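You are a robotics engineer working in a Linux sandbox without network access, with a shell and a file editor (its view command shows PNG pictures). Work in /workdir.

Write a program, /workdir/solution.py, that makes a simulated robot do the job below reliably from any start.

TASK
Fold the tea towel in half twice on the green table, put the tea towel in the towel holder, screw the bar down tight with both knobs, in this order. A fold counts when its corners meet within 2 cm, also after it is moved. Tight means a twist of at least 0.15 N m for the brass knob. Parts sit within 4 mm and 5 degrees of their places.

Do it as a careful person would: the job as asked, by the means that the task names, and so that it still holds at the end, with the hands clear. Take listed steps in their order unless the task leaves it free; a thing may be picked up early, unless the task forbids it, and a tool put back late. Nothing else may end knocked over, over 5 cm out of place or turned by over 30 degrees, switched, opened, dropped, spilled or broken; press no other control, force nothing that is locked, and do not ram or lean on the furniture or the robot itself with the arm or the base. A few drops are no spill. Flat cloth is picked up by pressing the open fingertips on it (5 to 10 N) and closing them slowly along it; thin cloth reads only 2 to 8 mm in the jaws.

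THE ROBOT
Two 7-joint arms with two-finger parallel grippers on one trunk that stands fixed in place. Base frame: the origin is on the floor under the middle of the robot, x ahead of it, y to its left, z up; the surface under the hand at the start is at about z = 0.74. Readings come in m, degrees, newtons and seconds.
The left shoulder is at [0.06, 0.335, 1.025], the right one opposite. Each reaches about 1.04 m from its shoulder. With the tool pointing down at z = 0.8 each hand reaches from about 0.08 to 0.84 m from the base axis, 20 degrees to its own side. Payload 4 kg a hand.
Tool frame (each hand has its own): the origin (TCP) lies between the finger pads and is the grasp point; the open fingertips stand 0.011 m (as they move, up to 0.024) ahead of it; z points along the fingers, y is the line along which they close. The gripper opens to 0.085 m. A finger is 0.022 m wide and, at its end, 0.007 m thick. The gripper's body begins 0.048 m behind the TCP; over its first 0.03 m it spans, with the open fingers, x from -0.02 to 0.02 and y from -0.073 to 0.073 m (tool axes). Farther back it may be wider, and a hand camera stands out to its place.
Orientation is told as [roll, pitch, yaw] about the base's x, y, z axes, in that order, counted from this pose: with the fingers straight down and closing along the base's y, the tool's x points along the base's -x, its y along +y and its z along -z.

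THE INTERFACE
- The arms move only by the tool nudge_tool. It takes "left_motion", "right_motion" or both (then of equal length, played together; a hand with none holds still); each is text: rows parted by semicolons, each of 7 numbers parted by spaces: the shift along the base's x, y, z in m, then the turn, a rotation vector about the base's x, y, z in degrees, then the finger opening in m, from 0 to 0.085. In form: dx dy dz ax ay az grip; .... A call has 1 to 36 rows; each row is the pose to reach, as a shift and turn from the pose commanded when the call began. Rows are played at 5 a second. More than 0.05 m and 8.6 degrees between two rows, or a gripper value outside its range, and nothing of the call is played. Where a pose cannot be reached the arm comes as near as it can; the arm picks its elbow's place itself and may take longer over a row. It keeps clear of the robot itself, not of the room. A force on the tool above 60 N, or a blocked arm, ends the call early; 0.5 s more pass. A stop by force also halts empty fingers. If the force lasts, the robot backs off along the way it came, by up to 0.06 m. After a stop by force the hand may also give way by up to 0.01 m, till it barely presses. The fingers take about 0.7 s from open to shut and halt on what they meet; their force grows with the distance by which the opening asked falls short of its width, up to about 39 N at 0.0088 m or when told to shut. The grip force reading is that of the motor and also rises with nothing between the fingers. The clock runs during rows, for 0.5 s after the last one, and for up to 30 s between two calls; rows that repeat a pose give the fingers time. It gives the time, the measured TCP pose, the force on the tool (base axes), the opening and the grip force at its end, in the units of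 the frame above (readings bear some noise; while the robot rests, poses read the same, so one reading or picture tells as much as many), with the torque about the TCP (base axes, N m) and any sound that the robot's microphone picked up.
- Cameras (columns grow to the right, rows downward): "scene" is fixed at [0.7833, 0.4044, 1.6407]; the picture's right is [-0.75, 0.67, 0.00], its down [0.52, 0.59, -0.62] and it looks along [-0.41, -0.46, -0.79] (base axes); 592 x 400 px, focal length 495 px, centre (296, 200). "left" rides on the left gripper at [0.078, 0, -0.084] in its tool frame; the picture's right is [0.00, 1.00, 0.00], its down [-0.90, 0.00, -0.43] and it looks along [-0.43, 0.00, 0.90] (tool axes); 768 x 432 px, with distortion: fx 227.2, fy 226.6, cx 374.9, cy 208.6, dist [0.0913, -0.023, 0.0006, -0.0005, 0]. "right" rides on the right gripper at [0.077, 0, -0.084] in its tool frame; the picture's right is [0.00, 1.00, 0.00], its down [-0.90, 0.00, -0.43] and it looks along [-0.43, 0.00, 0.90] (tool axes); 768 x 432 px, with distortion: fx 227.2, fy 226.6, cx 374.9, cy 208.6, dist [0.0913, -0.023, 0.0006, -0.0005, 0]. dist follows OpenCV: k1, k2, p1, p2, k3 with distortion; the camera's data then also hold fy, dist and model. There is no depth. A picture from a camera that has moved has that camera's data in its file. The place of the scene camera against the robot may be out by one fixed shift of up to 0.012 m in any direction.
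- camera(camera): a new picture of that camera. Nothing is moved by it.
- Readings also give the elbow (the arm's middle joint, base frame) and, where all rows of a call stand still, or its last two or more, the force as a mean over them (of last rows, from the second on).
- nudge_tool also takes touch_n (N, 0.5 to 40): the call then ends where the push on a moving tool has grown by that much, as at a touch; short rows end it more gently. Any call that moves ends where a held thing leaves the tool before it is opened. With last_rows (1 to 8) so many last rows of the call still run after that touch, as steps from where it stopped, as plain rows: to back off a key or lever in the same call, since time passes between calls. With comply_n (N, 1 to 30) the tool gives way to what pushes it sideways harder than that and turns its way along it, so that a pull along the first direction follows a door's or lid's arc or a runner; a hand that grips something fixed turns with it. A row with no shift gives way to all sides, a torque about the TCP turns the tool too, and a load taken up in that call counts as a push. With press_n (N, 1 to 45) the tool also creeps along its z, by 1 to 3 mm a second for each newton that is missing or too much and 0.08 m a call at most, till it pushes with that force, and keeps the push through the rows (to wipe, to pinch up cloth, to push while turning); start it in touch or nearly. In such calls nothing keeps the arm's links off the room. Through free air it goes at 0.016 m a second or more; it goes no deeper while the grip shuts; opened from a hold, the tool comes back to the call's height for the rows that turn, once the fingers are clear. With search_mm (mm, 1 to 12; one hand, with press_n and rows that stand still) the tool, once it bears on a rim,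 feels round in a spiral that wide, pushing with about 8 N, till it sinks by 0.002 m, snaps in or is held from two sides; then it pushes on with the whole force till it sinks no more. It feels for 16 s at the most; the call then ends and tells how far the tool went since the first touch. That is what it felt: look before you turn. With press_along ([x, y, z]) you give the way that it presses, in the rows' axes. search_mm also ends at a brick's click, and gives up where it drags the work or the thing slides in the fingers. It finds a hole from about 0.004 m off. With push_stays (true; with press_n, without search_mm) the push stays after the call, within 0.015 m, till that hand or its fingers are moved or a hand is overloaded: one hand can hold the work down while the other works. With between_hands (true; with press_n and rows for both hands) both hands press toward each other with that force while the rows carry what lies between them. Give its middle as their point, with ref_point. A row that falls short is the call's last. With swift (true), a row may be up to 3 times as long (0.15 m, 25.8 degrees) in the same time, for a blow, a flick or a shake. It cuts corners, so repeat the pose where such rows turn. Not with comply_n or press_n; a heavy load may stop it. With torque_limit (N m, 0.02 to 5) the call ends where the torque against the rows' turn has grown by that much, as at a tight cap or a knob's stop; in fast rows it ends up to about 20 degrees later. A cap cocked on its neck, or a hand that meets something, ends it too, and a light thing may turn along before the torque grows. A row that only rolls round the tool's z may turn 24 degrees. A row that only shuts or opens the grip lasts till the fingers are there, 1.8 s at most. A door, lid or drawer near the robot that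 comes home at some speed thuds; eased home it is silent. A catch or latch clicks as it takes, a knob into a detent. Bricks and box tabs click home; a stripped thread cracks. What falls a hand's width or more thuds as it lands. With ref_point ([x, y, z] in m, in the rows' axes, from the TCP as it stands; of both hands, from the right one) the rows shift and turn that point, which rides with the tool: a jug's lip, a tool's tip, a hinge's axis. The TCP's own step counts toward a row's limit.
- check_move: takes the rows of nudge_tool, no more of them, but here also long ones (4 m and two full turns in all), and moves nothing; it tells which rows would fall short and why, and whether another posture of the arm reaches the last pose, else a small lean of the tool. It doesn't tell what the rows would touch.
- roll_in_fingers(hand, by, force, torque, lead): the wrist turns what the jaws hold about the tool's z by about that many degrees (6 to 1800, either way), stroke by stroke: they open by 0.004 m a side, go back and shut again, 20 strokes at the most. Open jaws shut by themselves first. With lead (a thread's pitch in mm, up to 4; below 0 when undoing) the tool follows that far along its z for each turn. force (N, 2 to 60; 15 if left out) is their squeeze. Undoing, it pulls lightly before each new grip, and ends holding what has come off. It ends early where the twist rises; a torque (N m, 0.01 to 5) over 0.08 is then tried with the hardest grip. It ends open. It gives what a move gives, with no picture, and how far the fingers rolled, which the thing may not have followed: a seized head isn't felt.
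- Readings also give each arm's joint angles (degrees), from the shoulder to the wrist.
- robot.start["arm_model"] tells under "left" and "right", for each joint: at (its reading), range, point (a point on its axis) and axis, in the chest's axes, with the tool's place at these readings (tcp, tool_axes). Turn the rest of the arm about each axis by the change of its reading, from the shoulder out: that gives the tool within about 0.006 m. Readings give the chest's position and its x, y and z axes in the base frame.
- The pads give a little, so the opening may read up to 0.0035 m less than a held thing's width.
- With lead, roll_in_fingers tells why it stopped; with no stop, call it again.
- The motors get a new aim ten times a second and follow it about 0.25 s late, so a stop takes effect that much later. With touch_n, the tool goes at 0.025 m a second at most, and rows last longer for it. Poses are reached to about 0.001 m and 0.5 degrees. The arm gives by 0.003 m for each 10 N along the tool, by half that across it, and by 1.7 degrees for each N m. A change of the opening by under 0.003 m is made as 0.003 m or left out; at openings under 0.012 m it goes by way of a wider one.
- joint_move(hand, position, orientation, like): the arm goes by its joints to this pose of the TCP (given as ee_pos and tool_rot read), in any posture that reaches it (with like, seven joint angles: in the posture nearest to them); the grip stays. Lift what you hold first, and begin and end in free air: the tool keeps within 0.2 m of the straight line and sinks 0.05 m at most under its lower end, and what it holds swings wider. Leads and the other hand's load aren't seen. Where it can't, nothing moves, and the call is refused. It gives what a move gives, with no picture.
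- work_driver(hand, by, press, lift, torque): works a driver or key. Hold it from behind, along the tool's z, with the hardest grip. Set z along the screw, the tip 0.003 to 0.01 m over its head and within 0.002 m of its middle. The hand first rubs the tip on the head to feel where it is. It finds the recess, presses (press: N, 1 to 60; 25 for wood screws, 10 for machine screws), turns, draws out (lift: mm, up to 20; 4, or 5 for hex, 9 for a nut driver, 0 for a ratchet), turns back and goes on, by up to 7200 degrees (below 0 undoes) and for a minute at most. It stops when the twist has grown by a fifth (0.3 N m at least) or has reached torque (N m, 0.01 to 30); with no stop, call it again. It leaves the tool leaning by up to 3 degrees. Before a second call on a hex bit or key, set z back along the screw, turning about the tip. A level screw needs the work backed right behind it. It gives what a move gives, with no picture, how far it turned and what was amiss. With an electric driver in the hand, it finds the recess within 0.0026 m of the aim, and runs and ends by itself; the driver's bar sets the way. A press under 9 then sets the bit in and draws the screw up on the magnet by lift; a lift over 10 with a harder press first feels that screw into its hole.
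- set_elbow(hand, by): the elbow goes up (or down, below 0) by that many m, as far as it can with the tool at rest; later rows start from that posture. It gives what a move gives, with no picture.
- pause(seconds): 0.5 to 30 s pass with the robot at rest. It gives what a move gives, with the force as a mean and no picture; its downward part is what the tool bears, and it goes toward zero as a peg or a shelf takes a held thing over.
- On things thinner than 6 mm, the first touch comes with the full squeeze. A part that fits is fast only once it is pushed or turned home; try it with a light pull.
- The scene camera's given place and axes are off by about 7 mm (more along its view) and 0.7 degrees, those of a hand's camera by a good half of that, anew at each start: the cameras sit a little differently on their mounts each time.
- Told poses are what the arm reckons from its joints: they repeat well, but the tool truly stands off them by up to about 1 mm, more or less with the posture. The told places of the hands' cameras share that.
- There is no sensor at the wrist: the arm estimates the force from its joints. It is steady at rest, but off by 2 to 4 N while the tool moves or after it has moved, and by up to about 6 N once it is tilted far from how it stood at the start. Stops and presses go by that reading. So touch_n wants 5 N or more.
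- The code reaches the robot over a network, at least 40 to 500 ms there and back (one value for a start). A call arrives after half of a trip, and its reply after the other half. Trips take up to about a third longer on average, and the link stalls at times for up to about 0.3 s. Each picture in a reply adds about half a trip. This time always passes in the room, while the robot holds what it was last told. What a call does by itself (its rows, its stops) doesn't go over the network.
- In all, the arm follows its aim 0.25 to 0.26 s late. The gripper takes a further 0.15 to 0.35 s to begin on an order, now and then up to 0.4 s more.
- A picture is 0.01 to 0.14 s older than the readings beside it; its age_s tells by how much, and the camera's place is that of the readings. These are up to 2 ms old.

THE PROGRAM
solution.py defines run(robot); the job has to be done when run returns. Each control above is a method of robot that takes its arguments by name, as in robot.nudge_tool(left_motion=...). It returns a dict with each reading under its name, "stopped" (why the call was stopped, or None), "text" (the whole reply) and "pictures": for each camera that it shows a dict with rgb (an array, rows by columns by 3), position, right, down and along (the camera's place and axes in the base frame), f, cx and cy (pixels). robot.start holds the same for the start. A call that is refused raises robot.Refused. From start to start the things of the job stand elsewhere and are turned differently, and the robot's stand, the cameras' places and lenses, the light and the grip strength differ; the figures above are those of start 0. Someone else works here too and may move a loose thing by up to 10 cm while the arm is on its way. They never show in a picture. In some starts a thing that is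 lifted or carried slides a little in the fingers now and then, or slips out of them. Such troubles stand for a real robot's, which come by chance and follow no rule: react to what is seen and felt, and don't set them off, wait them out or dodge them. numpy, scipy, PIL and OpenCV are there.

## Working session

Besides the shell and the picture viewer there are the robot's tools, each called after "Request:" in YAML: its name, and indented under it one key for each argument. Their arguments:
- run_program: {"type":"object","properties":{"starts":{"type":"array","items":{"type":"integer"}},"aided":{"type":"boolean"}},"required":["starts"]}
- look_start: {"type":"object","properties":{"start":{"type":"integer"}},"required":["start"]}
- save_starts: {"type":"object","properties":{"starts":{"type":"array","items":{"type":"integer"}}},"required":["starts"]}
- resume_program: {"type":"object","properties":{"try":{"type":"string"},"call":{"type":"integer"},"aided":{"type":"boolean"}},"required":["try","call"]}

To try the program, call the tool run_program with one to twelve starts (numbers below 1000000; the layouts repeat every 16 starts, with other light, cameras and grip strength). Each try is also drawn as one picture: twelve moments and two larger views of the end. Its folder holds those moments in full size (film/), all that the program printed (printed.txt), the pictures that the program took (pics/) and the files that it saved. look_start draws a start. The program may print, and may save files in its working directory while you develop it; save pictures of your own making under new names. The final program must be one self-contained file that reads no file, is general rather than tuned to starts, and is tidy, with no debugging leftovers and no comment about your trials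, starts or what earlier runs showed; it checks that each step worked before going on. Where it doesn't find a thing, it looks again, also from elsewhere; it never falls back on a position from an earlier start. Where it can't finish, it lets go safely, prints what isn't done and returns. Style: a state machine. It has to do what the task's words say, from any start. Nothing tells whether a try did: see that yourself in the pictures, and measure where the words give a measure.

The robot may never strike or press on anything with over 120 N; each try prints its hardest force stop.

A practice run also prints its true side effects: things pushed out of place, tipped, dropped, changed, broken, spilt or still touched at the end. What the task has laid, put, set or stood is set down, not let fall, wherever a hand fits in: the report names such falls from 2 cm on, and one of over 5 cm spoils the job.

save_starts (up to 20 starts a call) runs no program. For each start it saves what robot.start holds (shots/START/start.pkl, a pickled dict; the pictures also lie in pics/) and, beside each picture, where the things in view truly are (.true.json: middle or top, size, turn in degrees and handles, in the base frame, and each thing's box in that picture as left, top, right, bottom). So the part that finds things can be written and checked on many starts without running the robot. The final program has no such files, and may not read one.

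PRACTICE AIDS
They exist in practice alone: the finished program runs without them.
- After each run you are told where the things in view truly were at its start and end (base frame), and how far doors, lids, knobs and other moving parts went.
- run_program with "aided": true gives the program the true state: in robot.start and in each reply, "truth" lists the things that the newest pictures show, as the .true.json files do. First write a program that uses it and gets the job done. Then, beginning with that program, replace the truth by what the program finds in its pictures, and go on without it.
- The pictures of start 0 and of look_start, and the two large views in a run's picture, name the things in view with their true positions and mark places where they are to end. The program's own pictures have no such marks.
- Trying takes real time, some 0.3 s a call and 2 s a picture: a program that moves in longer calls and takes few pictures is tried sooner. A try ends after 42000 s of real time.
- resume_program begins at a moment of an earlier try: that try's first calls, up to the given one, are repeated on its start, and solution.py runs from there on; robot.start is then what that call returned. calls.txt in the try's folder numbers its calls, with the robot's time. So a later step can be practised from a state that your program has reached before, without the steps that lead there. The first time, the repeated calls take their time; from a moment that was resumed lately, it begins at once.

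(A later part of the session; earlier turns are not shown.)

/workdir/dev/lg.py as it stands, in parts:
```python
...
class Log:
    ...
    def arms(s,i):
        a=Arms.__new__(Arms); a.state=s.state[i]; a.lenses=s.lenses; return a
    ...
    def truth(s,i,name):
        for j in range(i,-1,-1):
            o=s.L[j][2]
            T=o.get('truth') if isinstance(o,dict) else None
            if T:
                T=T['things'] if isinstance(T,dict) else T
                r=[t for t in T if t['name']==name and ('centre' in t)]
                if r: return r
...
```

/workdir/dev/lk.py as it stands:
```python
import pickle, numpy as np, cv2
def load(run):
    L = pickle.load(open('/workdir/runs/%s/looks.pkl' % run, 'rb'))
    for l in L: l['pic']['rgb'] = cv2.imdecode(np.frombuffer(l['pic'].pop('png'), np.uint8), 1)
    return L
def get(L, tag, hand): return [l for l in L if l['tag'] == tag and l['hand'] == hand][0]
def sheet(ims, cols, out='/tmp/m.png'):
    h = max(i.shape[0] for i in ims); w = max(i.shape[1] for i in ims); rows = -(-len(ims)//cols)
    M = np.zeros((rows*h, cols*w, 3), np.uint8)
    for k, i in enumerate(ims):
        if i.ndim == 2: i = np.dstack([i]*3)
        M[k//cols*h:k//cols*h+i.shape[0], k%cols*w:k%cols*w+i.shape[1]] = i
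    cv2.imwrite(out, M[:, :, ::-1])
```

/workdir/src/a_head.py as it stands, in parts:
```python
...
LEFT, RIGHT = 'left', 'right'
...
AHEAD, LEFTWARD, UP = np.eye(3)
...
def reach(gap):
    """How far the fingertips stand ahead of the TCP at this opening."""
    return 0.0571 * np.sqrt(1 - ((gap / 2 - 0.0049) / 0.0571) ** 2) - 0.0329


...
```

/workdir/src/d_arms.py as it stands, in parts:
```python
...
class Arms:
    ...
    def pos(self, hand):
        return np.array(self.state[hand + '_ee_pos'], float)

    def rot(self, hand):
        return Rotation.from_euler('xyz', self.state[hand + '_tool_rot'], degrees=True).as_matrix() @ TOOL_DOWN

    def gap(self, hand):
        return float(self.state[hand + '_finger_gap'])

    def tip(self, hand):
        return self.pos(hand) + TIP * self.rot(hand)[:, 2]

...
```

```bash
cd /workdir; cat > /tmp/a.py <<'E'
exec(open('/workdir/dev/lg.py').read())
import glob
def st(t):
    C=np.array(t['corners']); C=C[np.argsort(-C[:,1])]; l=C[:2][np.argsort(C[:2,0])]; r=C[2:][np.argsort(C[2:,0])]
    o=np.array(t['own_corners'])
    return 'L%4.0f,%4.0f top%4.0f c3%4.0f'%(*(1000*(l[:,1]+.265)),1000*(o[0,1]-o[1,1]),1000*(o[3,1]-o[1,1]))
for r in sorted(glob.glob('runs/02[34]_*')+glob.glob('runs/01[79]_*')):
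    g=Log(r[5:]); S=[i for i,l in enumerate(g.L) if l[3]=='stow']
    if not S: continue
    p=[i for i in S if 'press_n' in g.L[i][1]]
    if not p: continue
    p=p[0]; t0=g.truth(p,'tea towel')[0]
    cam=[i for i in g.cams if i<p][-1]
    c=[i for i in g.cams if g.L[i][3]=='stow' and g.L[i][1]['camera']==LEFT]
    C=np.array(t0['corners']); a=g.arms(p); pin=a.pos(RIGHT)+a.rot(RIGHT)[:,2]*reach(a.gap(RIGHT))+LEFTWARD*a.gap(RIGHT)/2
    r2=C[np.argsort(C[:,1])][:2]; r2=r2[np.argsort(r2[:,0])]; ey=np.interp(pin[0],r2[:,0],r2[:,1])
    print(r[5:8],r[14:].rjust(2),'top%.0f'%(1000*t0['top_z']-740),'depth%.0f z%.1f'%(1000*(pin[1]-ey),1000*(pin[2]-.74)),'w%.0f'%(1000*(C[:,1].max()-ey)),'gaps',[round(1000*g.state[i]['right_finger_gap'],1) for i in range(p+1,p+4)],'before',st(t0)[10:],'| after',st(g.truth(c[0],'tea towel')[0]) if c else '')
E
python3 /tmp/a.py | cut -c1-260
```

```text
017  0 top16 depth27 z2.7 w154 gaps [4.0, 3.5, 3.5] before  top  -8 c3   0 | after L 204, 268 top -23 c3   2
017  1 top17 depth29 z2.1 w154 gaps [4.4, 4.4, 4.4] before  top  -7 c3   0 | after L 201, 251 top  -9 c3   2
017 10 top40 depth24 z3.9 w156 gaps [3.3, 1.3, 1.3] before  top-182 c3  -2 | after L 422, 345 top-267 c3  -1
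017  3 top21 depth28 z2.9 w153 gaps [10.9, 5.0, 5.0] before  top  -3 c3   6 | after L 204, 237 top -12 c3   4
017  4 top18 depth27 z3.0 w166 gaps [7.1, 4.4, 4.4] before  top -17 c3   1 | after L 206, 242 top -21 c3   2
017  6 top21 depth25 z2.6 w152 gaps [4.3, 4.1, 4.1] before  top -10 c3   1 | after L 186, 261 top  -9 c3   4
017  7 top20 depth30 z2.8 w186 gaps [5.9, 5.9, 5.9] before  top -10 c3   6 | after L 193, 274 top -11 c3   5
017  9 top18 depth29 z2.8 w162 gaps [9.1, 4.7, 4.7] before  top  -4 c3   4 | after L 209, 233 top -18 c3   3
019  1 top40 depth9 z2.3 w187 gaps [3.6, 2.4, 2.4] before  top-226 c3 -13 | after L 415, 368 top-280 c3 -22
019  3 top15 depth30 z3.0 w160 gaps [4.0, 2.0, 2.0] before  top  -2 c3   5 | after L 226, 262 top -28 c3   5
019  4 top41 depth21 z3.4 w150 gaps [5.3, 5.3, 5.3] before  top-161 c3 -16 | after L 217, 231 top-132 c3 -13
019  6 top21 depth26 z2.8 w173 gaps [6.0, 4.8, 4.8] before  top -19 c3 -12 | after L 203, 247 top -13 c3 -10
023  0 top34 depth28 z2.7 w155 gaps [6.1, 4.5, 4.5] before  top  -7 c3   4 | after L 204, 262 top  -7 c3   5
023  1 top23 depth28 z2.1 w154 gaps [8.0, 6.4, 6.4] before  top  -7 c3   2 | after L 209, 238 top -11 c3   2
023 10 top19 depth26 z3.8 w156 gaps [7.9, 2.6, 2.6] before  top -11 c3   0 | after L 209, 269 top -26 c3   0
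023 11 top16 depth26 z2.1 w155 gaps [8.3, 6.4, 6.4] before  top  -6 c3   1 | after L 211, 231 top  -5 c3   2
023  2 top16 depth27 z3.1 w155 gaps [10.0, 6.0, 6.0] before  top  -9 c3  -1 | after L 204, 240 top -17 c3   0
023  3 top20 depth28 z2.7 w157 gaps [5.9, 5.6, 5.6] before  top   2 c3   9 | after L 221, 228 top   0 c3   7
023  4 top20 depth28 z3.2 w155 gaps [8.0, 4.8, 4.8] before  top  -6 c3   4 | after L 209, 227 top  -5 c3   3
023  5 top17 depth28 z2.8 w150 gaps [9.6, 4.8, 4.8] before  top  -9 c3   0 | after L 200, 236 top  -6 c3   2
023  6 top16 depth29 z2.5 w160 gaps [4.1, 2.4, 2.4] before  top  -7 c3   1 | after L 208, 278 top -29 c3   2
023  7 top19 depth26 z3.0 w151 gaps [4.7, 4.3, 4.3] before  top  -8 c3  -4 | after L 210, 243 top  -6 c3  -1
023  8 top18 depth28 z3.0 w155 gaps [7.6, 4.3, 4.3] before  top  -1 c3   6 | after L 208, 235 top -14 c3   6
023  9 top18 depth29 z3.3 w160 gaps [3.9, 3.6, 3.6] before  top  -6 c3   3 | after L 211, 255 top -25 c3   3
024 12 top21 depth25 z2.7 w152 gaps [7.9, 4.3, 4.3] before  top  -9 c3   0 | after L 209, 225 top -10 c3   1
024 13 top19 depth30 z2.9 w155 gaps [6.3, 6.3, 6.3] before  top  -7 c3   1 | after L 205, 252 top -11 c3   3
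024 14 top22 depth27 z2.7 w149 gaps [7.6, 4.0, 4.0] before  top  -8 c3   2 | after L 205, 237 top  -7 c3   3
024 15 top15 depth31 z2.7 w158 gaps [6.8, 2.5, 2.5] before  top  -2 c3   6 | after L 219, 273 top -20 c3   5
024 33 top19 depth27 z2.8 w155 gaps [6.0, 4.4, 4.0] before  top  -3 c3   5 | after L 204, 229 top  -3 c3   5
024 34 top18 depth29 z2.7 w157 gaps [2.0, 2.0, 2.0] before  top  -6 c3   4 | after L 218, 279 top -25 c3   3
024 35 top17 depth29 z3.0 w152 gaps [4.8, 4.4, 4.4] before  top  -8 c3   1 | after L 205, 251 top -12 c3   2
024 36 top23 depth31 z3.4 w183 gaps [7.2, 4.8, 4.8] before  top  -7 c3  10 | after L 212, 267 top  -7 c3  11
024 37 top23 depth26 z2.4 w151 gaps [8.4, 5.6, 5.6] before  top  -8 c3   0 | after L 196, 253 top -21 c3   1
024 38 top19 depth26 z2.8 w152 gaps [5.3, 4.8, 4.8] before  top  -6 c3   3 | after L 214, 235 top  -5 c3   3
024 39 top16 depth28 z3.2 w159 gaps [8.7, 5.3, 5.3] before  top  -5 c3   4 | after L 204, 240 top  -7 c3   5
```

```bash
cd /workdir; cat > /tmp/a.py <<'E'
exec(open('/workdir/dev/lg.py').read())
for r in ('024_start36','024_start38','024_start35'):
    g=Log(r); S=[i for i,l in enumerate(g.L) if l[3]=='fold_twice' and l[0]=='nudge_tool']
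    print(r)
    for i in S[-7:]:
        o=np.array(g.truth(i,'tea towel')[0]['own_corners']); a=g.arms(i)
        print(i,len(g.L[i][1].get('left_motion','').split(';')),'gap %.1f %.1f'%(1000*a.gap(LEFT),1000*a.gap(RIGHT)),'tip',(1000*(a.tip(LEFT)-[0,0,.74])).round().astype(int),'c1',(1000*o[1,:2]).astype(int),'c2-c1',(1000*(o[2]-o[1])).round().astype(int),'c0-tip',(1000*(o[0]-a.tip(LEFT))).round().astype(int),'c3-tip',(1000*(o[3]-a.tip(LEFT))).round().astype(int))
E
python3 /tmp/a.py | cut -c1-260
```

```text
024_start36
54 5 gap 58.5 54.0 tip [592 -25  -1] c1 [625 266] c2-c1 [1 0 2] c0-tip [ 32 -22   2] c3-tip [ 33 -21  12]
55 7 gap 59.1 54.3 tip [592 -26  -4] c1 [625 266] c2-c1 [1 0 2] c0-tip [ 32 -22   5] c3-tip [ 33 -20  16]
56 31 gap 8.1 6.3 tip [591  -3   1] c1 [631 258] c2-c1 [ 11 -16   2] c0-tip [30 -2  0] c3-tip [ 29 -14   9]
57 3 gap 8.1 6.3 tip [591 -14  35] c1 [632 243] c2-c1 [ 10 -16   2] c0-tip [27 -2 -2] c3-tip [ 29 -13  10]
60 10 gap 8.1 6.3 tip [590  23 120] c1 [635 157] c2-c1 [ 10 -17   2] c0-tip [27 -1 -1] c3-tip [ 29 -13  11]
65 12 gap 7.5 6.0 tip [615 115  12] c1 [635 156] c2-c1 [ 10 -17   2] c0-tip [26 -2 -2] c3-tip [29 -6 14]
66 14 gap 33.6 33.9 tip [615 115 121] c1 [637 154] c2-c1 [ 10 -16   1] c0-tip [  37   26 -104] c3-tip [  36   46 -115]
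024_start38
63 5 gap 58.0 54.0 tip [595 -26  -1] c1 [629 265] c2-c1 [ 2 -1  2] c0-tip [ 27 -22   2] c3-tip [ 28 -18  15]
64 7 gap 58.5 54.9 tip [595 -27  -4] c1 [629 265] c2-c1 [ 2 -1  2] c0-tip [ 27 -21   5] c3-tip [ 28 -17  18]
65 31 gap 7.3 7.6 tip [596  -2   1] c1 [627 265] c2-c1 [ 2 -1  2] c0-tip [26 -3  0] c3-tip [ 26 -12   8]
66 3 gap 7.3 7.3 tip [595 -15  37] c1 [623 255] c2-c1 [ 2 -1  2] c0-tip [27 -4 -1] c3-tip [ 26 -11   9]
69 10 gap 7.3 7.3 tip [596  23 121] c1 [625 166] c2-c1 [2 0 2] c0-tip [27 -3 -1] c3-tip [ 27 -10   8]
74 12 gap 6.7 7.3 tip [599 127  11] c1 [625 168] c2-c1 [2 0 2] c0-tip [27 -4  2] c3-tip [27 -7 12]
75 14 gap 34.4 33.9 tip [599 127 122] c1 [626 167] c2-c1 [2 0 2] c0-tip [  30   34 -115] c3-tip [  33   43 -116]
024_start35
63 5 gap 58.5 54.1 tip [591 -27  -1] c1 [624 266] c2-c1 [1 0 2] c0-tip [ 30 -20   2] c3-tip [ 32 -18  12]
64 7 gap 59.2 54.4 tip [591 -28  -4] c1 [624 266] c2-c1 [1 0 2] c0-tip [ 29 -19   5] c3-tip [ 32 -17  15]
65 31 gap 7.5 7.5 tip [591  -2   1] c1 [624 266] c2-c1 [0 0 2] c0-tip [29 -1  0] c3-tip [ 30 -12   7]
66 3 gap 7.1 7.1 tip [591 -16  37] c1 [619 254] c2-c1 [1 0 2] c0-tip [28 -2 -2] c3-tip [ 29 -11   6]
69 10 gap 7.1 7.1 tip [591  23 118] c1 [621 171] c2-c1 [1 0 2] c0-tip [29 -1 -2] c3-tip [ 30 -11   6]
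74 12 gap 7.1 6.8 tip [593 129  12] c1 [621 173] c2-c1 [0 0 2] c0-tip [29 -2  1] c3-tip [30 -6 11]
75 14 gap 34.3 33.7 tip [593 130 121] c1 [621 172] c2-c1 [1 0 2] c0-tip [  31   34 -105] c3-tip [  35   43 -113]
```

```bash
cd /workdir; wc -l src/*.py; cat src/a_head.py src/b_vis.py
```

```text
   98 src/a_head.py
  318 src/b_vis.py
  164 src/c_parts.py
  178 src/d_arms.py
   89 src/e_cloth.py
  709 src/f_job.py
 1556 total
"""Fold the tea towel twice, put it in the holder and screw the bar down with both knobs."""
from itertools import combinations

import cv2
import numpy as np
from scipy import ndimage
from scipy.optimize import least_squares
from scipy.spatial import cKDTree
from scipy.spatial.transform import Rotation
from scipy.stats import theilslopes

LEFT, RIGHT = 'left', 'right'
HANDS = (LEFT, RIGHT)
SIDE = {LEFT: 1, RIGHT: -1}
AHEAD, LEFTWARD, UP = np.eye(3)
TOOL_DOWN = np.diag([-1.0, 1.0, -1.0])
WIDE = 0.085                # full opening of the jaws
TIP = 0.024                 # the shut fingertips stand this far ahead of the TCP
SHOULDER = {hand: np.array([0.06, 0.335 * SIDE[hand], 1.025]) for hand in HANDS}
ARM, HAND = 0.725, 0.31     # from the shoulder to the wrist short of full stretch, and from there to the TCP
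TABLE = 0.74

# The make of the parts, in m; heights count from the table.
HOLDER_LENGTH, HOLDER_WIDTH = 0.298, 0.218
TRAY_LENGTH, TRAY_WIDTH = 0.270, 0.206
TRAY_FLOOR, END_WALL, STUD_TOP = 0.008, 0.038, 0.065
STUD_SPAN = 0.284
BAR_LENGTH, BAR_WIDTH, BAR_HEIGHT = 0.306, 0.022, 0.016
KNOB_WIDTH, KNOB_HEIGHT = 0.024, 0.018
KNOB_RIMS = (0.0088, 0.0), (0.0118, 0.005), (0.0118, 0.0165), (0.0103, 0.018)     # radius and height
KNOB_TILTS = 0, 60, 90      # it stands, leans on its neck or lies on its side
THREAD_LEAD_MM = 1.0


class Trouble(Exception):
    """A step did not go as meant; the job looks again and goes on from what it sees."""


# ---------------------------------------------------------------- geometry

def unit(vector):
    return np.asarray(vector, float) / np.linalg.norm(vector)


def level(point, z=0.0):
    """The point with its height replaced."""
    return np.array([point[0], point[1], z], float)


def distance(a, b):
    """Distance seen from above."""
    return float(np.hypot(a[0] - b[0], a[1] - b[1]))


def left_of(direction):
    return np.cross(UP, direction)


def heading(direction):
    return float(np.degrees(np.arctan2(direction[1], direction[0])))


def wrapped(degrees):
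    return (degrees + 180) % 360 - 180


def turn(axis, degrees):
    return Rotation.from_rotvec(unit(axis) * degrees, degrees=True).as_matrix()


def facing(direction):
    """Fingers down, closing across this direction, with the camera on that side."""
    return turn(UP, 180 + heading(direction)) @ TOOL_DOWN


def lean(rot, toward, degrees):
    """The orientation with the wrist leaning toward a level direction."""
    return turn(left_of(toward), degrees) @ rot


def reach(gap):
    """How far the fingertips stand ahead of the TCP at this opening."""
    return 0.0571 * np.sqrt(1 - ((gap / 2 - 0.0049) / 0.0571) ** 2) - 0.0329


def shares(count):
    """Equal steps from just after 0 up to 1."""
    return np.arange(1, count + 1) / count


def disc(radius):
    size = 2 * int(round(radius)) + 1
    return cv2.getStructuringElement(cv2.MORPH_ELLIPSE, (size, size))


def morph(mask, operation, radius):
    return cv2.morphologyEx(mask.astype(np.uint8), operation, disc(radius)) > 0


# ---------------------------------------------------------------- pictures

def hand_hulls(pos, rot, gap):
    """Corner points of convex pieces that together cover a hand."""
    def piece(*slices):
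        return pos + np.array([[x, y, z] for xs, ys, z in slices for x in xs for y in ys]) @ rot.T

    tip, half = reach(gap), gap / 2
    pieces = [piece(((-0.04, 0.04), (-0.05, 0.05), -0.06), ((-0.05, 0.05), (-0.05, 0.05), -0.3))]
    for s in (-1, 1):
        heel = ((-0.018, 0.018), (s * (half - 0.004), s * (half + 0.024)), tip - 0.04)
        pieces.append(piece(((-0.014, 0.014), (s * (half - 0.003), s * (half + 0.011)), tip + 0.003), heel))
        pieces.append(piece(heel, ((-0.024, 0.024), (s * 0.005, s * 0.075), -0.075)))
    return pieces


class Lens:
    """What is learnt about a hand camera: the error of its mount, and the table's colour in it."""
    SPREAD = np.array([0.003, 0.003, 0.007, 0.005, 0.005, 0.005])

    def __init__(self):
        self.error = np.zeros(6)        # shift and turn
        self.table = None


class View:
    """A picture as redness, blueness and lightness, each counted from the table's."""

    def __init__(self, picture, lens, hulls):
        self.lens, self.hulls = lens, hulls
        self.told_place = np.array(picture['position'], float)
        self.told_axes = Rotation.from_matrix([picture['right'], picture['down'], picture['along']]).as_matrix()
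        self.matrix = np.array([[picture['f'], 0, picture['cx']], [0, picture['fy'], picture['cy']], [0, 0, 1]])
        self.dist = np.array(picture['dist'], float)
        logs = np.log(cv2.GaussianBlur(picture['rgb'].astype(np.float32), (0, 0), 0.6) + 4)
        colour = np.dstack([logs[..., 0] - logs[..., 1], logs[..., 2] - logs[..., 1], logs[..., 1]])
        if lens.table is None:
            lit = colour[:len(colour) // 2].reshape(-1, 3)
            lit = lit[lit[:, 2] > np.percentile(lit[:, 2], 80) - 0.7]
            lens.table = np.median(lit[lit[:, 0] < np.percentile(lit[:, 0], 4) + 0.07], axis=0)
        self.colour = colour - lens.table

    @property
    def place(self):
        return self.told_place + self.lens.error[:3] @ self.told_axes

    @property
    def axes(self):
        return Rotation.from_rotvec(self.lens.error[3:]).as_matrix() @ self.told_axes

    def pixels(self, points):
        """Where points show in the picture; far outside it for those that do not."""
        local = ((points - self.place) @ self.axes.T).astype(np.float32)
        depth = np.maximum(local[..., 2], 1e-3)
        x, y = local[..., 0] / depth, local[..., 1] / depth
        k1, k2, p1, p2, _ = self.dist
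        r2 = x * x + y * y
        radial = 1 + r2 * (k1 + r2 * k2)
        u = (x * radial + 2 * p1 * x * y + p2 * (r2 + 2 * x * x)) * self.matrix[0, 0] + self.matrix[0, 2]
        v = (y * radial + 2 * p2 * x * y + p1 * (r2 + 2 * y * y)) * self.matrix[1, 1] + self.matrix[1, 2]
        return np.where(r2 < 2.6, u, -100).astype(np.float32), v.astype(np.float32)

    def undistorted(self, pixels):
        return cv2.undistortPoints(np.reshape(pixels, (-1, 1, 2)), self.matrix, self.dist).reshape(-1, 2)

    def on_plane(self, undistorted, z):
        """Where these rays meet a level plane."""
        rays = np.column_stack([undistorted, np.ones(len(undistorted))]) @ self.axes
        return self.place + rays * ((z - self.place[2]) / rays[:, 2:])

    def red_checks(self):
        """Rays through the middles of the towel's whole dark red checks."""
        red, blue, light = np.moveaxis(self.colour, 2, 0)
        dark_red = (red > 0.52) & (blue > -0.45 * red) & (light + red > -0.9)
        cloth = dark_red | ((red > 0.07) & (blue > -0.1) & (light > -0.7))
        labels, _ = ndimage.label(dark_red)
        found = []
        for number, (rows, columns) in enumerate(ndimage.find_objects(labels), 1):
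            box = np.s_[rows.start - 3:rows.stop + 3, columns.start - 3:columns.stop + 3]
            blob = labels[box] == number
            whole = blob.shape == (rows.stop - rows.start + 6, columns.stop - columns.start + 6)
            if whole and 12 <= blob.sum() <= 900 and cloth[box].mean() > 0.97:
                depth = 1 - np.exp(-red[box])
                weight = np.clip(depth - (0.3 + np.percentile(depth[blob], 80)) / 2 + 0.06, 0, 0.12)
                row, column = ndimage.center_of_mass(weight)
                found.append([columns.start - 3 + column, rows.start - 3 + row])
        return self.undistorted(np.array(found)) if found else np.zeros((0, 2))


def calibrate(views):
    """Fit the error of a camera's mount so that all its views put the red checks in the same places.

    Returns whether they now agree."""
    rays = [view.red_checks() for view in views]

    def checks(errors):
        views[0].lens.error = errors * Lens.SPREAD
        return [view.on_plane(ray, TABLE + 0.001)[:, :2] for view, ray in zip(views, rays)]

    def misfit(errors, pairs):
        spots = checks(errors)
        return np.concatenate([np.einsum('nij,nj->ni', weight, spots[i][a] - spots[j][b]).ravel()
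                               for i, j, a, b, weight in pairs] + [1.5 * errors])

    errors = np.zeros(6)
    for gate, noise in ((0.018, 0.003), (0.007, 0.0008), (0.005, 0.0003)):
        spots, pairs = checks(errors), []
        for i, j in zip(*np.triu_indices(len(views), 1)):
            gaps, nearest = cKDTree(spots[j]).query(spots[i])
            mine = np.flatnonzero(gaps < gate)
            if len(mine) > 3:
                # A wrinkle's height moves a check along the parallax only, so that way counts less.
                slant = [(spots[i][mine] - v.place[:2]) / (v.place[2] - TABLE) for v in (views[i], views[j])]
                size = np.linalg.norm(slant[0] - slant[1], axis=1, keepdims=True) + 1e-9
                way = (slant[0] - slant[1]) / size
                weight = np.stack([way / np.hypot(noise, 0.0008 * size), way[:, ::-1] * [1, -1] / noise], 1)
                pairs.append((i, j, mine, nearest[mine], weight))
        if len(pairs) < len(views) - 1:
            checks(0 * errors)
            return False
        fit = least_squares(misfit, errors, args=(pairs,), loss='cauchy', max_nfev=12)
        errors = fit.x
    checks(errors)
    return np.percentile(np.abs(fit.fun[1:-len(errors):2]), 70) * noise < 0.0008


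class Map:
    """Views laid together on a level plane; rows run along `forward`, columns along `across`."""

    def __init__(self, views, centre, half, forward=AHEAD, across=None, step=0.001):
        self.step = step
        self.frame = np.array([forward, left_of(forward) if across is None else across])
        self.origin = centre - np.asarray(half) @ self.frame
        shape = np.round(2 * np.asarray(half) / step).astype(int) + 1
        grid = self.place(np.moveaxis(np.indices(shape), 0, 2))
        colour = np.zeros((*shape, 3), np.float32)
        slant = np.full(shape, np.inf)
        for view in views:
            u, v = view.pixels(grid)
            rows, columns = view.colour.shape[:2]
            shown = (u > 1) & (u < columns - 2) & (v > 1) & (v < rows - 2) & ~self.hidden(view, shape)
            own = np.hypot(grid[..., 0] - view.place[0], grid[..., 1] - view.place[1]) + 0.3 * view.place[2]
            better = shown & (own < slant)
            colour[better] = cv2.remap(view.colour, u, v, cv2.INTER_LINEAR)[better]
            slant[better] = own[better]
        self.seen = np.isfinite(slant)
        self.red, self.blue, self.light = np.moveaxis(colour, 2, 0)

    def place(self, cells):
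        return self.origin + (np.asarray(cells, float) * self.step) @ self.frame

    def cells(self, points):
        return (points - self.origin) @ self.frame.T / self.step

    def fill(self, mask, points):
        corners = np.clip(self.cells(points)[:, ::-1], -20000, 20000).astype(np.int32)
        cv2.fillConvexPoly(mask, cv2.convexHull(corners), 1)

    def hidden(self, view, shape):
        """The part of the plane that the hands hide from this view."""
        mask, eye = np.zeros(shape, np.uint8), view.place
        for hull in view.hulls:
            drop = np.maximum(eye[2] - hull[:, 2:], 0.01)
            self.fill(mask, eye + (hull - eye) * (eye[2] - self.origin[2]) / drop)
        return mask > 0

    def morph(self, mask, operation, radius):
        return morph(mask, operation, radius / self.step)

    def within(self, mask, radius):
        return cv2.distanceTransform((~mask).astype(np.uint8), cv2.DIST_L2, 5) * self.step < radius

    def mean_near(self, values, mask, radius):
        """The values' mean over the masked cells around each cell."""
        size = (2 * int(radius / self.step) + 1,) * 2
        weight = cv2.blur(mask.astype(np.float32), size)
        return cv2.blur(np.where(mask, values, 0).astype(np.float32), size) / np.maximum(weight, 1e-6)

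    def green(self):
        return self.seen & (self.red < 0.08) & (self.blue > -0.3) & (self.light > -1.6)

    def light_wood(self):
        return self.seen & (self.red > 0.18) & (self.blue < -0.14) & (self.blue > -0.95)

    def dark_wood(self):
        return self.seen & (self.red > 0.24) & (self.blue < -0.03) & (self.blue > -0.65 * self.red)

    def brass(self):
        return self.seen & (self.red > 0.15) & (self.blue < -0.62) & (self.light > -1.6)

    def whites(self):
        """The towel's white squares: pale patches near dark red checks."""
        dark_red = self.seen & (self.red > 0.55) & (self.blue > -0.3 * self.red) & (self.light + self.red > -1.0)
        pale = self.seen & (self.red > 0.08) & (self.red < 0.26) & (self.blue > -0.11) & (self.light > -0.75)
        return self.morph(pale, cv2.MORPH_OPEN, 0.003) & self.within(self.morph(dark_red, cv2.MORPH_OPEN, 0.002), 0.045)

    def brownness(self, white):
        """How much yellower and darker each cell is than towel cloth of its redness would be."""
        tint = self.blue - self.mean_near(self.blue, white, 0.03)
        shade = self.light + self.red - self.mean_near(self.light + self.red, white, 0.03) + 0.45 * (self.red - 0.15)
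        return -tint - 0.15 * np.minimum(shade, 0) - 0.25 * np.maximum(self.red - 0.4, 0)

    def cloth(self, leeway):
        """The towel: its white squares and the stripes around them."""
        white = self.whites()
        core = self.morph(white, cv2.MORPH_CLOSE, 0.012)
        striped = self.seen & self.within(core, 0.026) & (self.red > 0.08) & (self.brownness(white) < leeway)
        mask = self.morph(core | striped, cv2.MORPH_CLOSE, 0.002)
        return ndimage.binary_fill_holes(self.morph(mask, cv2.MORPH_OPEN, 0.002))

    def foreign(self):
        """What is neither table nor towel."""
        white = self.whites()
        other = ~self.within(white, 0.026) | (self.brownness(white) > 0.09)
        return self.morph(self.seen & (self.red > 0.22) & other, cv2.MORPH_OPEN, 0.004)


# ---------------------------------------------------------------- the towel

class Outline:
    """The rim of the towel as far as the views show it."""

    def __init__(self, views, centre, half, in_tray=False):
        plan = Map(views, centre, half)
        labels, _ = ndimage.label(plan.cloth(0.19 if in_tray else 0.075))
        sizes = np.bincount(labels.ravel(), minlength=2)[1:]
        if sizes.max() * plan.step ** 2 < 0.004:
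            raise Trouble('the towel is not in view')
        self.views, self.plan, self.mask = views, plan, labels == 1 + sizes.argmax()
        rim = self.mask & ~ndimage.binary_erosion(self.mask)
        clear = ndimage.binary_erosion(plan.seen, iterations=4)
        self.points, self.clear = plan.place(np.argwhere(rim)), clear[rim]

    def profile(self, near, outward, start, end):
        """The outermost rim points in strips along an edge, as (along, outward) from a point."""
        along, out = (self.points - near) @ left_of(outward), (self.points - near) @ outward
        found = []
        for low in np.arange(min(start, end), max(start, end), 0.003):
            strip = np.flatnonzero((along >= low) & (along < low + 0.003) & (np.abs(out) < 0.05))
            if len(strip) and self.clear[strip[out[strip].argmax()]]:
                outer = strip[out[strip] > out[strip].max() - 0.002]
                found.append([along[outer].mean(), out[outer].mean()])
        if len(found) < max(4, abs(end - start) / 0.003 / 3):
            raise Trouble('an edge of the towel is hidden')
        return np.array(found)

    def edge(self, near, outward, start=-0.012, end=0.012):
        """The point of an edge that lies outward or inward of a point, and the edge's outward direction."""
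        along, out = self.profile(near, outward, start, end).T
        slope = theilslopes(out, along)[0]
        return near + outward * np.median(out - slope * along), unit(outward - slope * left_of(outward))

    def corner(self, one, other):
        """The corner between the edges that face these two ways."""
        best = (self.points @ (one + other)).argmax()
        if not self.clear[best]:
            raise Trouble('a corner of the towel is hidden')
        rough, normals, offsets = self.points[best], [UP], [self.points[best][2]]
        for outward, beside in ((one, other), (other, one)):
            inward = -np.sign(beside @ left_of(outward))
            point, normal = self.edge(rough, outward, 0.005 * inward, 0.055 * inward)
            normals.append(normal)
            offsets.append(normal @ point)
        return np.linalg.solve(normals, offsets)

    def forward(self):
        """The direction of those edges that run most nearly away from the robot."""
        angle = cv2.minAreaRect((1000 * self.points[:, :2]).astype(np.float32))[2]
        return turn(UP, (angle + 45) % 90 - 45) @ AHEAD


class Towel:
    """The outer corners of the towel as it lies, flat or folded."""

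    def __init__(self, outline):
        self.outline = outline
        forward = outline.forward()
        self.near = {hand: outline.corner(-forward, SIDE[hand] * left_of(forward)) for hand in HANDS}
        self.far = {hand: outline.corner(forward, SIDE[hand] * left_of(forward)) for hand in HANDS}
        along = sum(self.far[hand] - self.near[hand] for hand in HANDS) / 2
        self.forward, self.length = unit(along), np.linalg.norm(along)
        self.left = left_of(self.forward)
        self.width = sum(ends[LEFT] - ends[RIGHT] for ends in (self.near, self.far)) @ self.left / 2
        self.corners = np.array([self.near[RIGHT], self.far[RIGHT], self.far[LEFT], self.near[LEFT]])
        self.centre = self.corners.mean(axis=0)

    def clearance(self, point):
        """How far a point lies outside the towel."""
        rim = (1000 * self.corners[:, :2]).astype(np.float32)
        return -cv2.pointPolygonTest(rim, (1000 * point[0], 1000 * point[1]), True) / 1000


PATCH = 0.046               # the side of the piece of pattern by which a corner is known


def stripes(views, corner, lengthwise, crosswise, start, end):
    """The redness of the cloth from a corner inward."""
    middle, half = (start + end) / 2, (end - start) / 2
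    plan = Map(views, corner + middle * (lengthwise + crosswise), (half, half), lengthwise, crosswise)
    return np.clip(plan.red, 0.12, 0.6)


def top_corner(views, patch, outer, lengthwise, crosswise):
    """Where the top layer's own corner lies, by the pattern seen at that corner of the flat towel."""
    start, peaks = -0.005, []
    for angle in range(-15, 16, 3):
        axes = turn(UP, angle) @ lengthwise, turn(UP, angle) @ crosswise
        score = cv2.matchTemplate(stripes(views, outer, *axes, start, 0.1), patch, cv2.TM_CCOEFF_NORMED)
        for cell in 1 + np.argwhere(((score == ndimage.maximum_filter(score, 15)) & (score > 0.4))[1:, 1:]):
            peaks.append((score[tuple(cell)], outer + (start - 0.002 + 0.001 * cell) @ np.array(axes)))
    if not peaks:
        raise Trouble('the top corner of the towel cannot be made out')
    # The pattern repeats, so of the good matches the outermost is the corner.
    good = [peak for peak in peaks if peak[0] > 0.8 * max(score for score, _ in peaks)]
    outermost = min(good, key=lambda peak: (peak[1] - outer) @ (lengthwise + crosswise))[1]
    return max((peak for peak in good if distance(peak[1], outermost) < 0.015), key=lambda peak: peak[0])[1]
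```

```bash
cd /workdir; cat src/c_parts.py
```

```text
# ---------------------------------------------------------------- the rigid parts

class Part:
    """Where a long part lies: its middle and the direction of its length."""

    def __init__(self, near_end, far_end):
        self.centre = (near_end + far_end) / 2
        self.forward = unit(level(far_end - near_end))
        self.left = left_of(self.forward)
        self.span = distance(near_end, far_end)

    def at(self, forward=0.0, left=0.0, z=TABLE):
        return level(self.centre + forward * self.forward + left * self.left, z)

    def local(self, point):
        return np.array([self.forward, self.left]) @ (point - self.centre)


def blobs(plan, mask, smallest, largest):
    """The middles and cells of the mask's roundish pieces whose width lies in a range."""
    labels, _ = ndimage.label(mask)
    for number, box in enumerate(ndimage.find_objects(labels), 1):
        cells = np.argwhere(labels[box] == number) + [box[0].start, box[1].start]
        if smallest < 2 * plan.step * np.sqrt(len(cells) / np.pi) < largest:
            narrow, long = np.linalg.eigvalsh(np.cov(cells.T))
            if long < 4 * narrow:
                yield plan.place(cells.mean(axis=0)), cells


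def holes(plan):
    """Black spots of the size of the bar's holes, in brown wood."""
    light = plan.light + plan.red
    around = cv2.morphologyEx(np.where(plan.seen, light, -3), cv2.MORPH_CLOSE, disc(0.006 / plan.step))
    darker = np.where(plan.seen, around - light, 0)
    black = darker > np.maximum(0.35, 0.5 * ndimage.maximum_filter(darker, int(0.008 / plan.step)))
    brown = plan.mean_near(plan.red > 0.2, plan.seen & (darker < 0.2), 0.007)
    return [spot for spot, cells in blobs(plan, black, 0.004, 0.011) if brown[tuple(cells.T)].mean() > 0.75]


def crossing(eye, spot, other_eye, other_spot):
    """The point that two cameras see in these directions, or None if the rays miss each other."""
    ray, other_ray = unit(spot - eye), unit(other_spot - other_eye)
    (far, other_far), *_ = np.linalg.lstsq(np.column_stack([ray, -other_ray]), other_eye - eye, rcond=None)
    point, other_point = eye + far * ray, other_eye + other_far * other_ray
    return (point + other_point) / 2 if np.linalg.norm(point - other_point) < 0.003 else None


def find_bar(views, centre, half):
    """The bar, by two holes that show in two views and the dark wood between them, or None."""
    sights = [[(view.place, spot) for spot in holes(Map([view], level(centre, TABLE + 0.03), half))] for view in views]
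    points = [crossing(*sight, *other) for sight in sights[0] for others in sights[1:] for other in others]
    points = sorted((p for p in points if p is not None and 0.006 < p[2] - TABLE < 0.09), key=lambda p: p[0])
    best = 0.7, None
    for near, far in combinations(points, 2):
        misfit = abs(np.linalg.norm(far - near) - STUD_SPAN)
        if misfit < 0.008:
            plan = Map(views[:2], (near + far) / 2, (STUD_SPAN / 2 - 0.015, 0.003), unit(far - near), left_of(unit(far - near)))
            wooden = plan.seen & (plan.red > 0.2) & (plan.blue > -0.62) & (plan.blue < 0.03)
            share = wooden.sum() / max(plan.seen.sum(), plan.seen.size / 3) - 10 * misfit
            if share > best[0]:
                best = share, (near, far)
    return best[1]


def holes_near(view, expected):
    """The directions in which the holes nearest to these points show, or None."""
    spots = holes(Map([view], np.mean(expected, axis=0), (0.22, 0.22)))
    rays = []
    for point in expected:
        seen = [view.place + (spot - view.place) * (point - view.place)[2] / (spot - view.place)[2] for spot in spots]
        nearest = min(seen, key=lambda spot: distance(spot, point), default=None)
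        if nearest is None or distance(nearest, point) > 0.045:
            return None
        rays.append(nearest)
    return np.array(rays)


def find_knobs(views, centre, half, base=TABLE):
    """The middles of the brass knobs that stand on a level."""
    def stands_out(cells):
        """Wood in the shade can look like brass, but it is redder and much like the wood around it."""
        blob = np.zeros_like(brass)
        blob[tuple(cells.T)] = True
        ring = plan.seen & plan.within(blob, 0.008) & ~plan.within(blob, 0.003)
        return np.median(plan.blue[ring]) - np.median(plan.blue[blob]) > 2.5 * np.median(plan.red[blob]) - 0.25

    plan = Map(views, level(centre, base + KNOB_HEIGHT / 2), half)
    brass = ndimage.binary_fill_holes(plan.morph(plan.brass(), cv2.MORPH_CLOSE, 0.001))
    clear = ndimage.binary_erosion(plan.seen, iterations=2)
    return [spot for spot, cells in blobs(plan, plan.morph(brass, cv2.MORPH_OPEN, 0.005), 0.019, 0.038)
            if clear[tuple(cells.T)].all() and stands_out(cells)]


def knob_lie(view, knob):
    """How far the top of a knob is tilted from straight up, and toward where, by its outline seen from above."""
    plan = Map([view], knob, (0.022, 0.022), step=0.0005)
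    labels, _ = ndimage.label(plan.morph(ndimage.binary_fill_holes(plan.brass()), cv2.MORPH_OPEN, 0.002))
    body = (labels == labels[tuple(np.array(labels.shape) // 2)]) & (labels > 0)
    if not body.any():
        raise Trouble('the knob cannot be made out')
    ways = np.array([turn(UP, angle) @ AHEAD for angle in range(0, 360, 10)])
    extents = (plan.place(np.argwhere(body)) @ ways.T).max(axis=0)
    rims = np.concatenate([radius * ways + (height - KNOB_HEIGHT / 2) * UP for radius, height in KNOB_RIMS])

    def misfit(lie):
        """What is left of the difference in outline after a shift and an even swelling."""
        rays = knob + rims @ lean(np.eye(3), lie[1], lie[0]).T - view.place
        outline = view.place + rays * (knob - view.place)[2] / rays[:, 2:]
        return np.linalg.lstsq(ways + UP, extents - (outline @ ways.T).max(axis=0), rcond=None)[1][0]

    tilt, toward = min(((tilt, way) for tilt in KNOB_TILTS for way in ways), key=misfit)
    light = (plan.light + plan.red)[ndimage.binary_erosion(body, iterations=10)]
    hole_shows = light.size and np.mean(light < np.percentile(light, 75) - 0.6) > 0.08
    return 180 if hole_shows and not tilt else tilt, toward


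def find_oblong(plan, contrast, length, width, least):
    """The oblong of this size along whose rim the contrast most exceeds that around it, or None."""
    depth = ndimage.distance_transform_edt(np.pad(np.ones((int(length / plan.step), int(width / plan.step))), 6))
    rim, ring = (depth > 0) & (depth < 7), depth == 0
    template = (rim / rim.sum() - ring / ring.sum()).astype(np.float32)
    middle, best = (np.array(contrast.shape) - 1) / 2, (least, None)
    for angle in np.arange(-45, 45.1, 1.5):
        warp = cv2.getRotationMatrix2D(tuple(middle[::-1]), -angle, 1)
        turned = cv2.warpAffine(contrast.astype(np.float32), warp, contrast.shape[::-1])
        _, score, _, corner = cv2.minMaxLoc(cv2.matchTemplate(turned, template, cv2.TM_CCORR))
        if score > best[0]:
            cell = np.array(corner) + (np.array(template.shape[::-1]) - 1) / 2
            spot = plan.place((cv2.invertAffineTransform(warp) @ [*cell, 1])[::-1])
            half = turn(UP, angle) @ AHEAD * length / 2
            best = score, Part(spot - half, spot + half)
    return best[1]


def find_holder(views, centre, half):
    """The holder, by the light wood along its rim and the table around it, or None."""
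    plan = Map(views, level(centre, TABLE + 0.7 * END_WALL), half, step=0.002)
    return find_oblong(plan, (1.0 * plan.light_wood() - plan.green()) / 2, HOLDER_LENGTH, HOLDER_WIDTH, 0.3)


def find_bar_by_shape(views, centre, half):
    """The bar, however it lies, as a strip of dark wood, or None."""
    plan = Map(views, level(centre, TABLE + BAR_WIDTH), half, step=0.002)
    return find_oblong(plan, plan.dark_wood(), BAR_LENGTH, BAR_HEIGHT, 0.45)


def find_stud(view, near, base):
    """The steel stud that stands on wood near a point, seen from above, or None."""
    plan = Map([view], level(near, (base + TABLE + STUD_TOP) / 2), (0.024, 0.024), step=0.00025)
    wood = plan.seen & (plan.red > 0.24)
    if wood.mean() < 0.1:
        return None
    woodiness = np.clip((plan.red - 0.12) / (np.median(plan.red[wood]) - 0.12), 0, 0.9)
    radius = plan.step * np.hypot(*np.mgrid[-22:23, -22:23])
    spot, ring = radius < 0.0026, (radius > 0.0036) & (radius < 0.0054)
    score = cv2.filter2D(woodiness, -1, ring / ring.sum() - spot / spot.sum())
    score *= plan.mean_near(plan.red, plan.seen, 0.0012) > 0.05
    score *= ndimage.binary_erosion(plan.seen, iterations=22)
    if score.max() < 0.35:
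        return None
    labels, _ = ndimage.label(score > 0.7 * score.max())
    return plan.place(ndimage.center_of_mass(labels == labels.flat[score.argmax()]))
```

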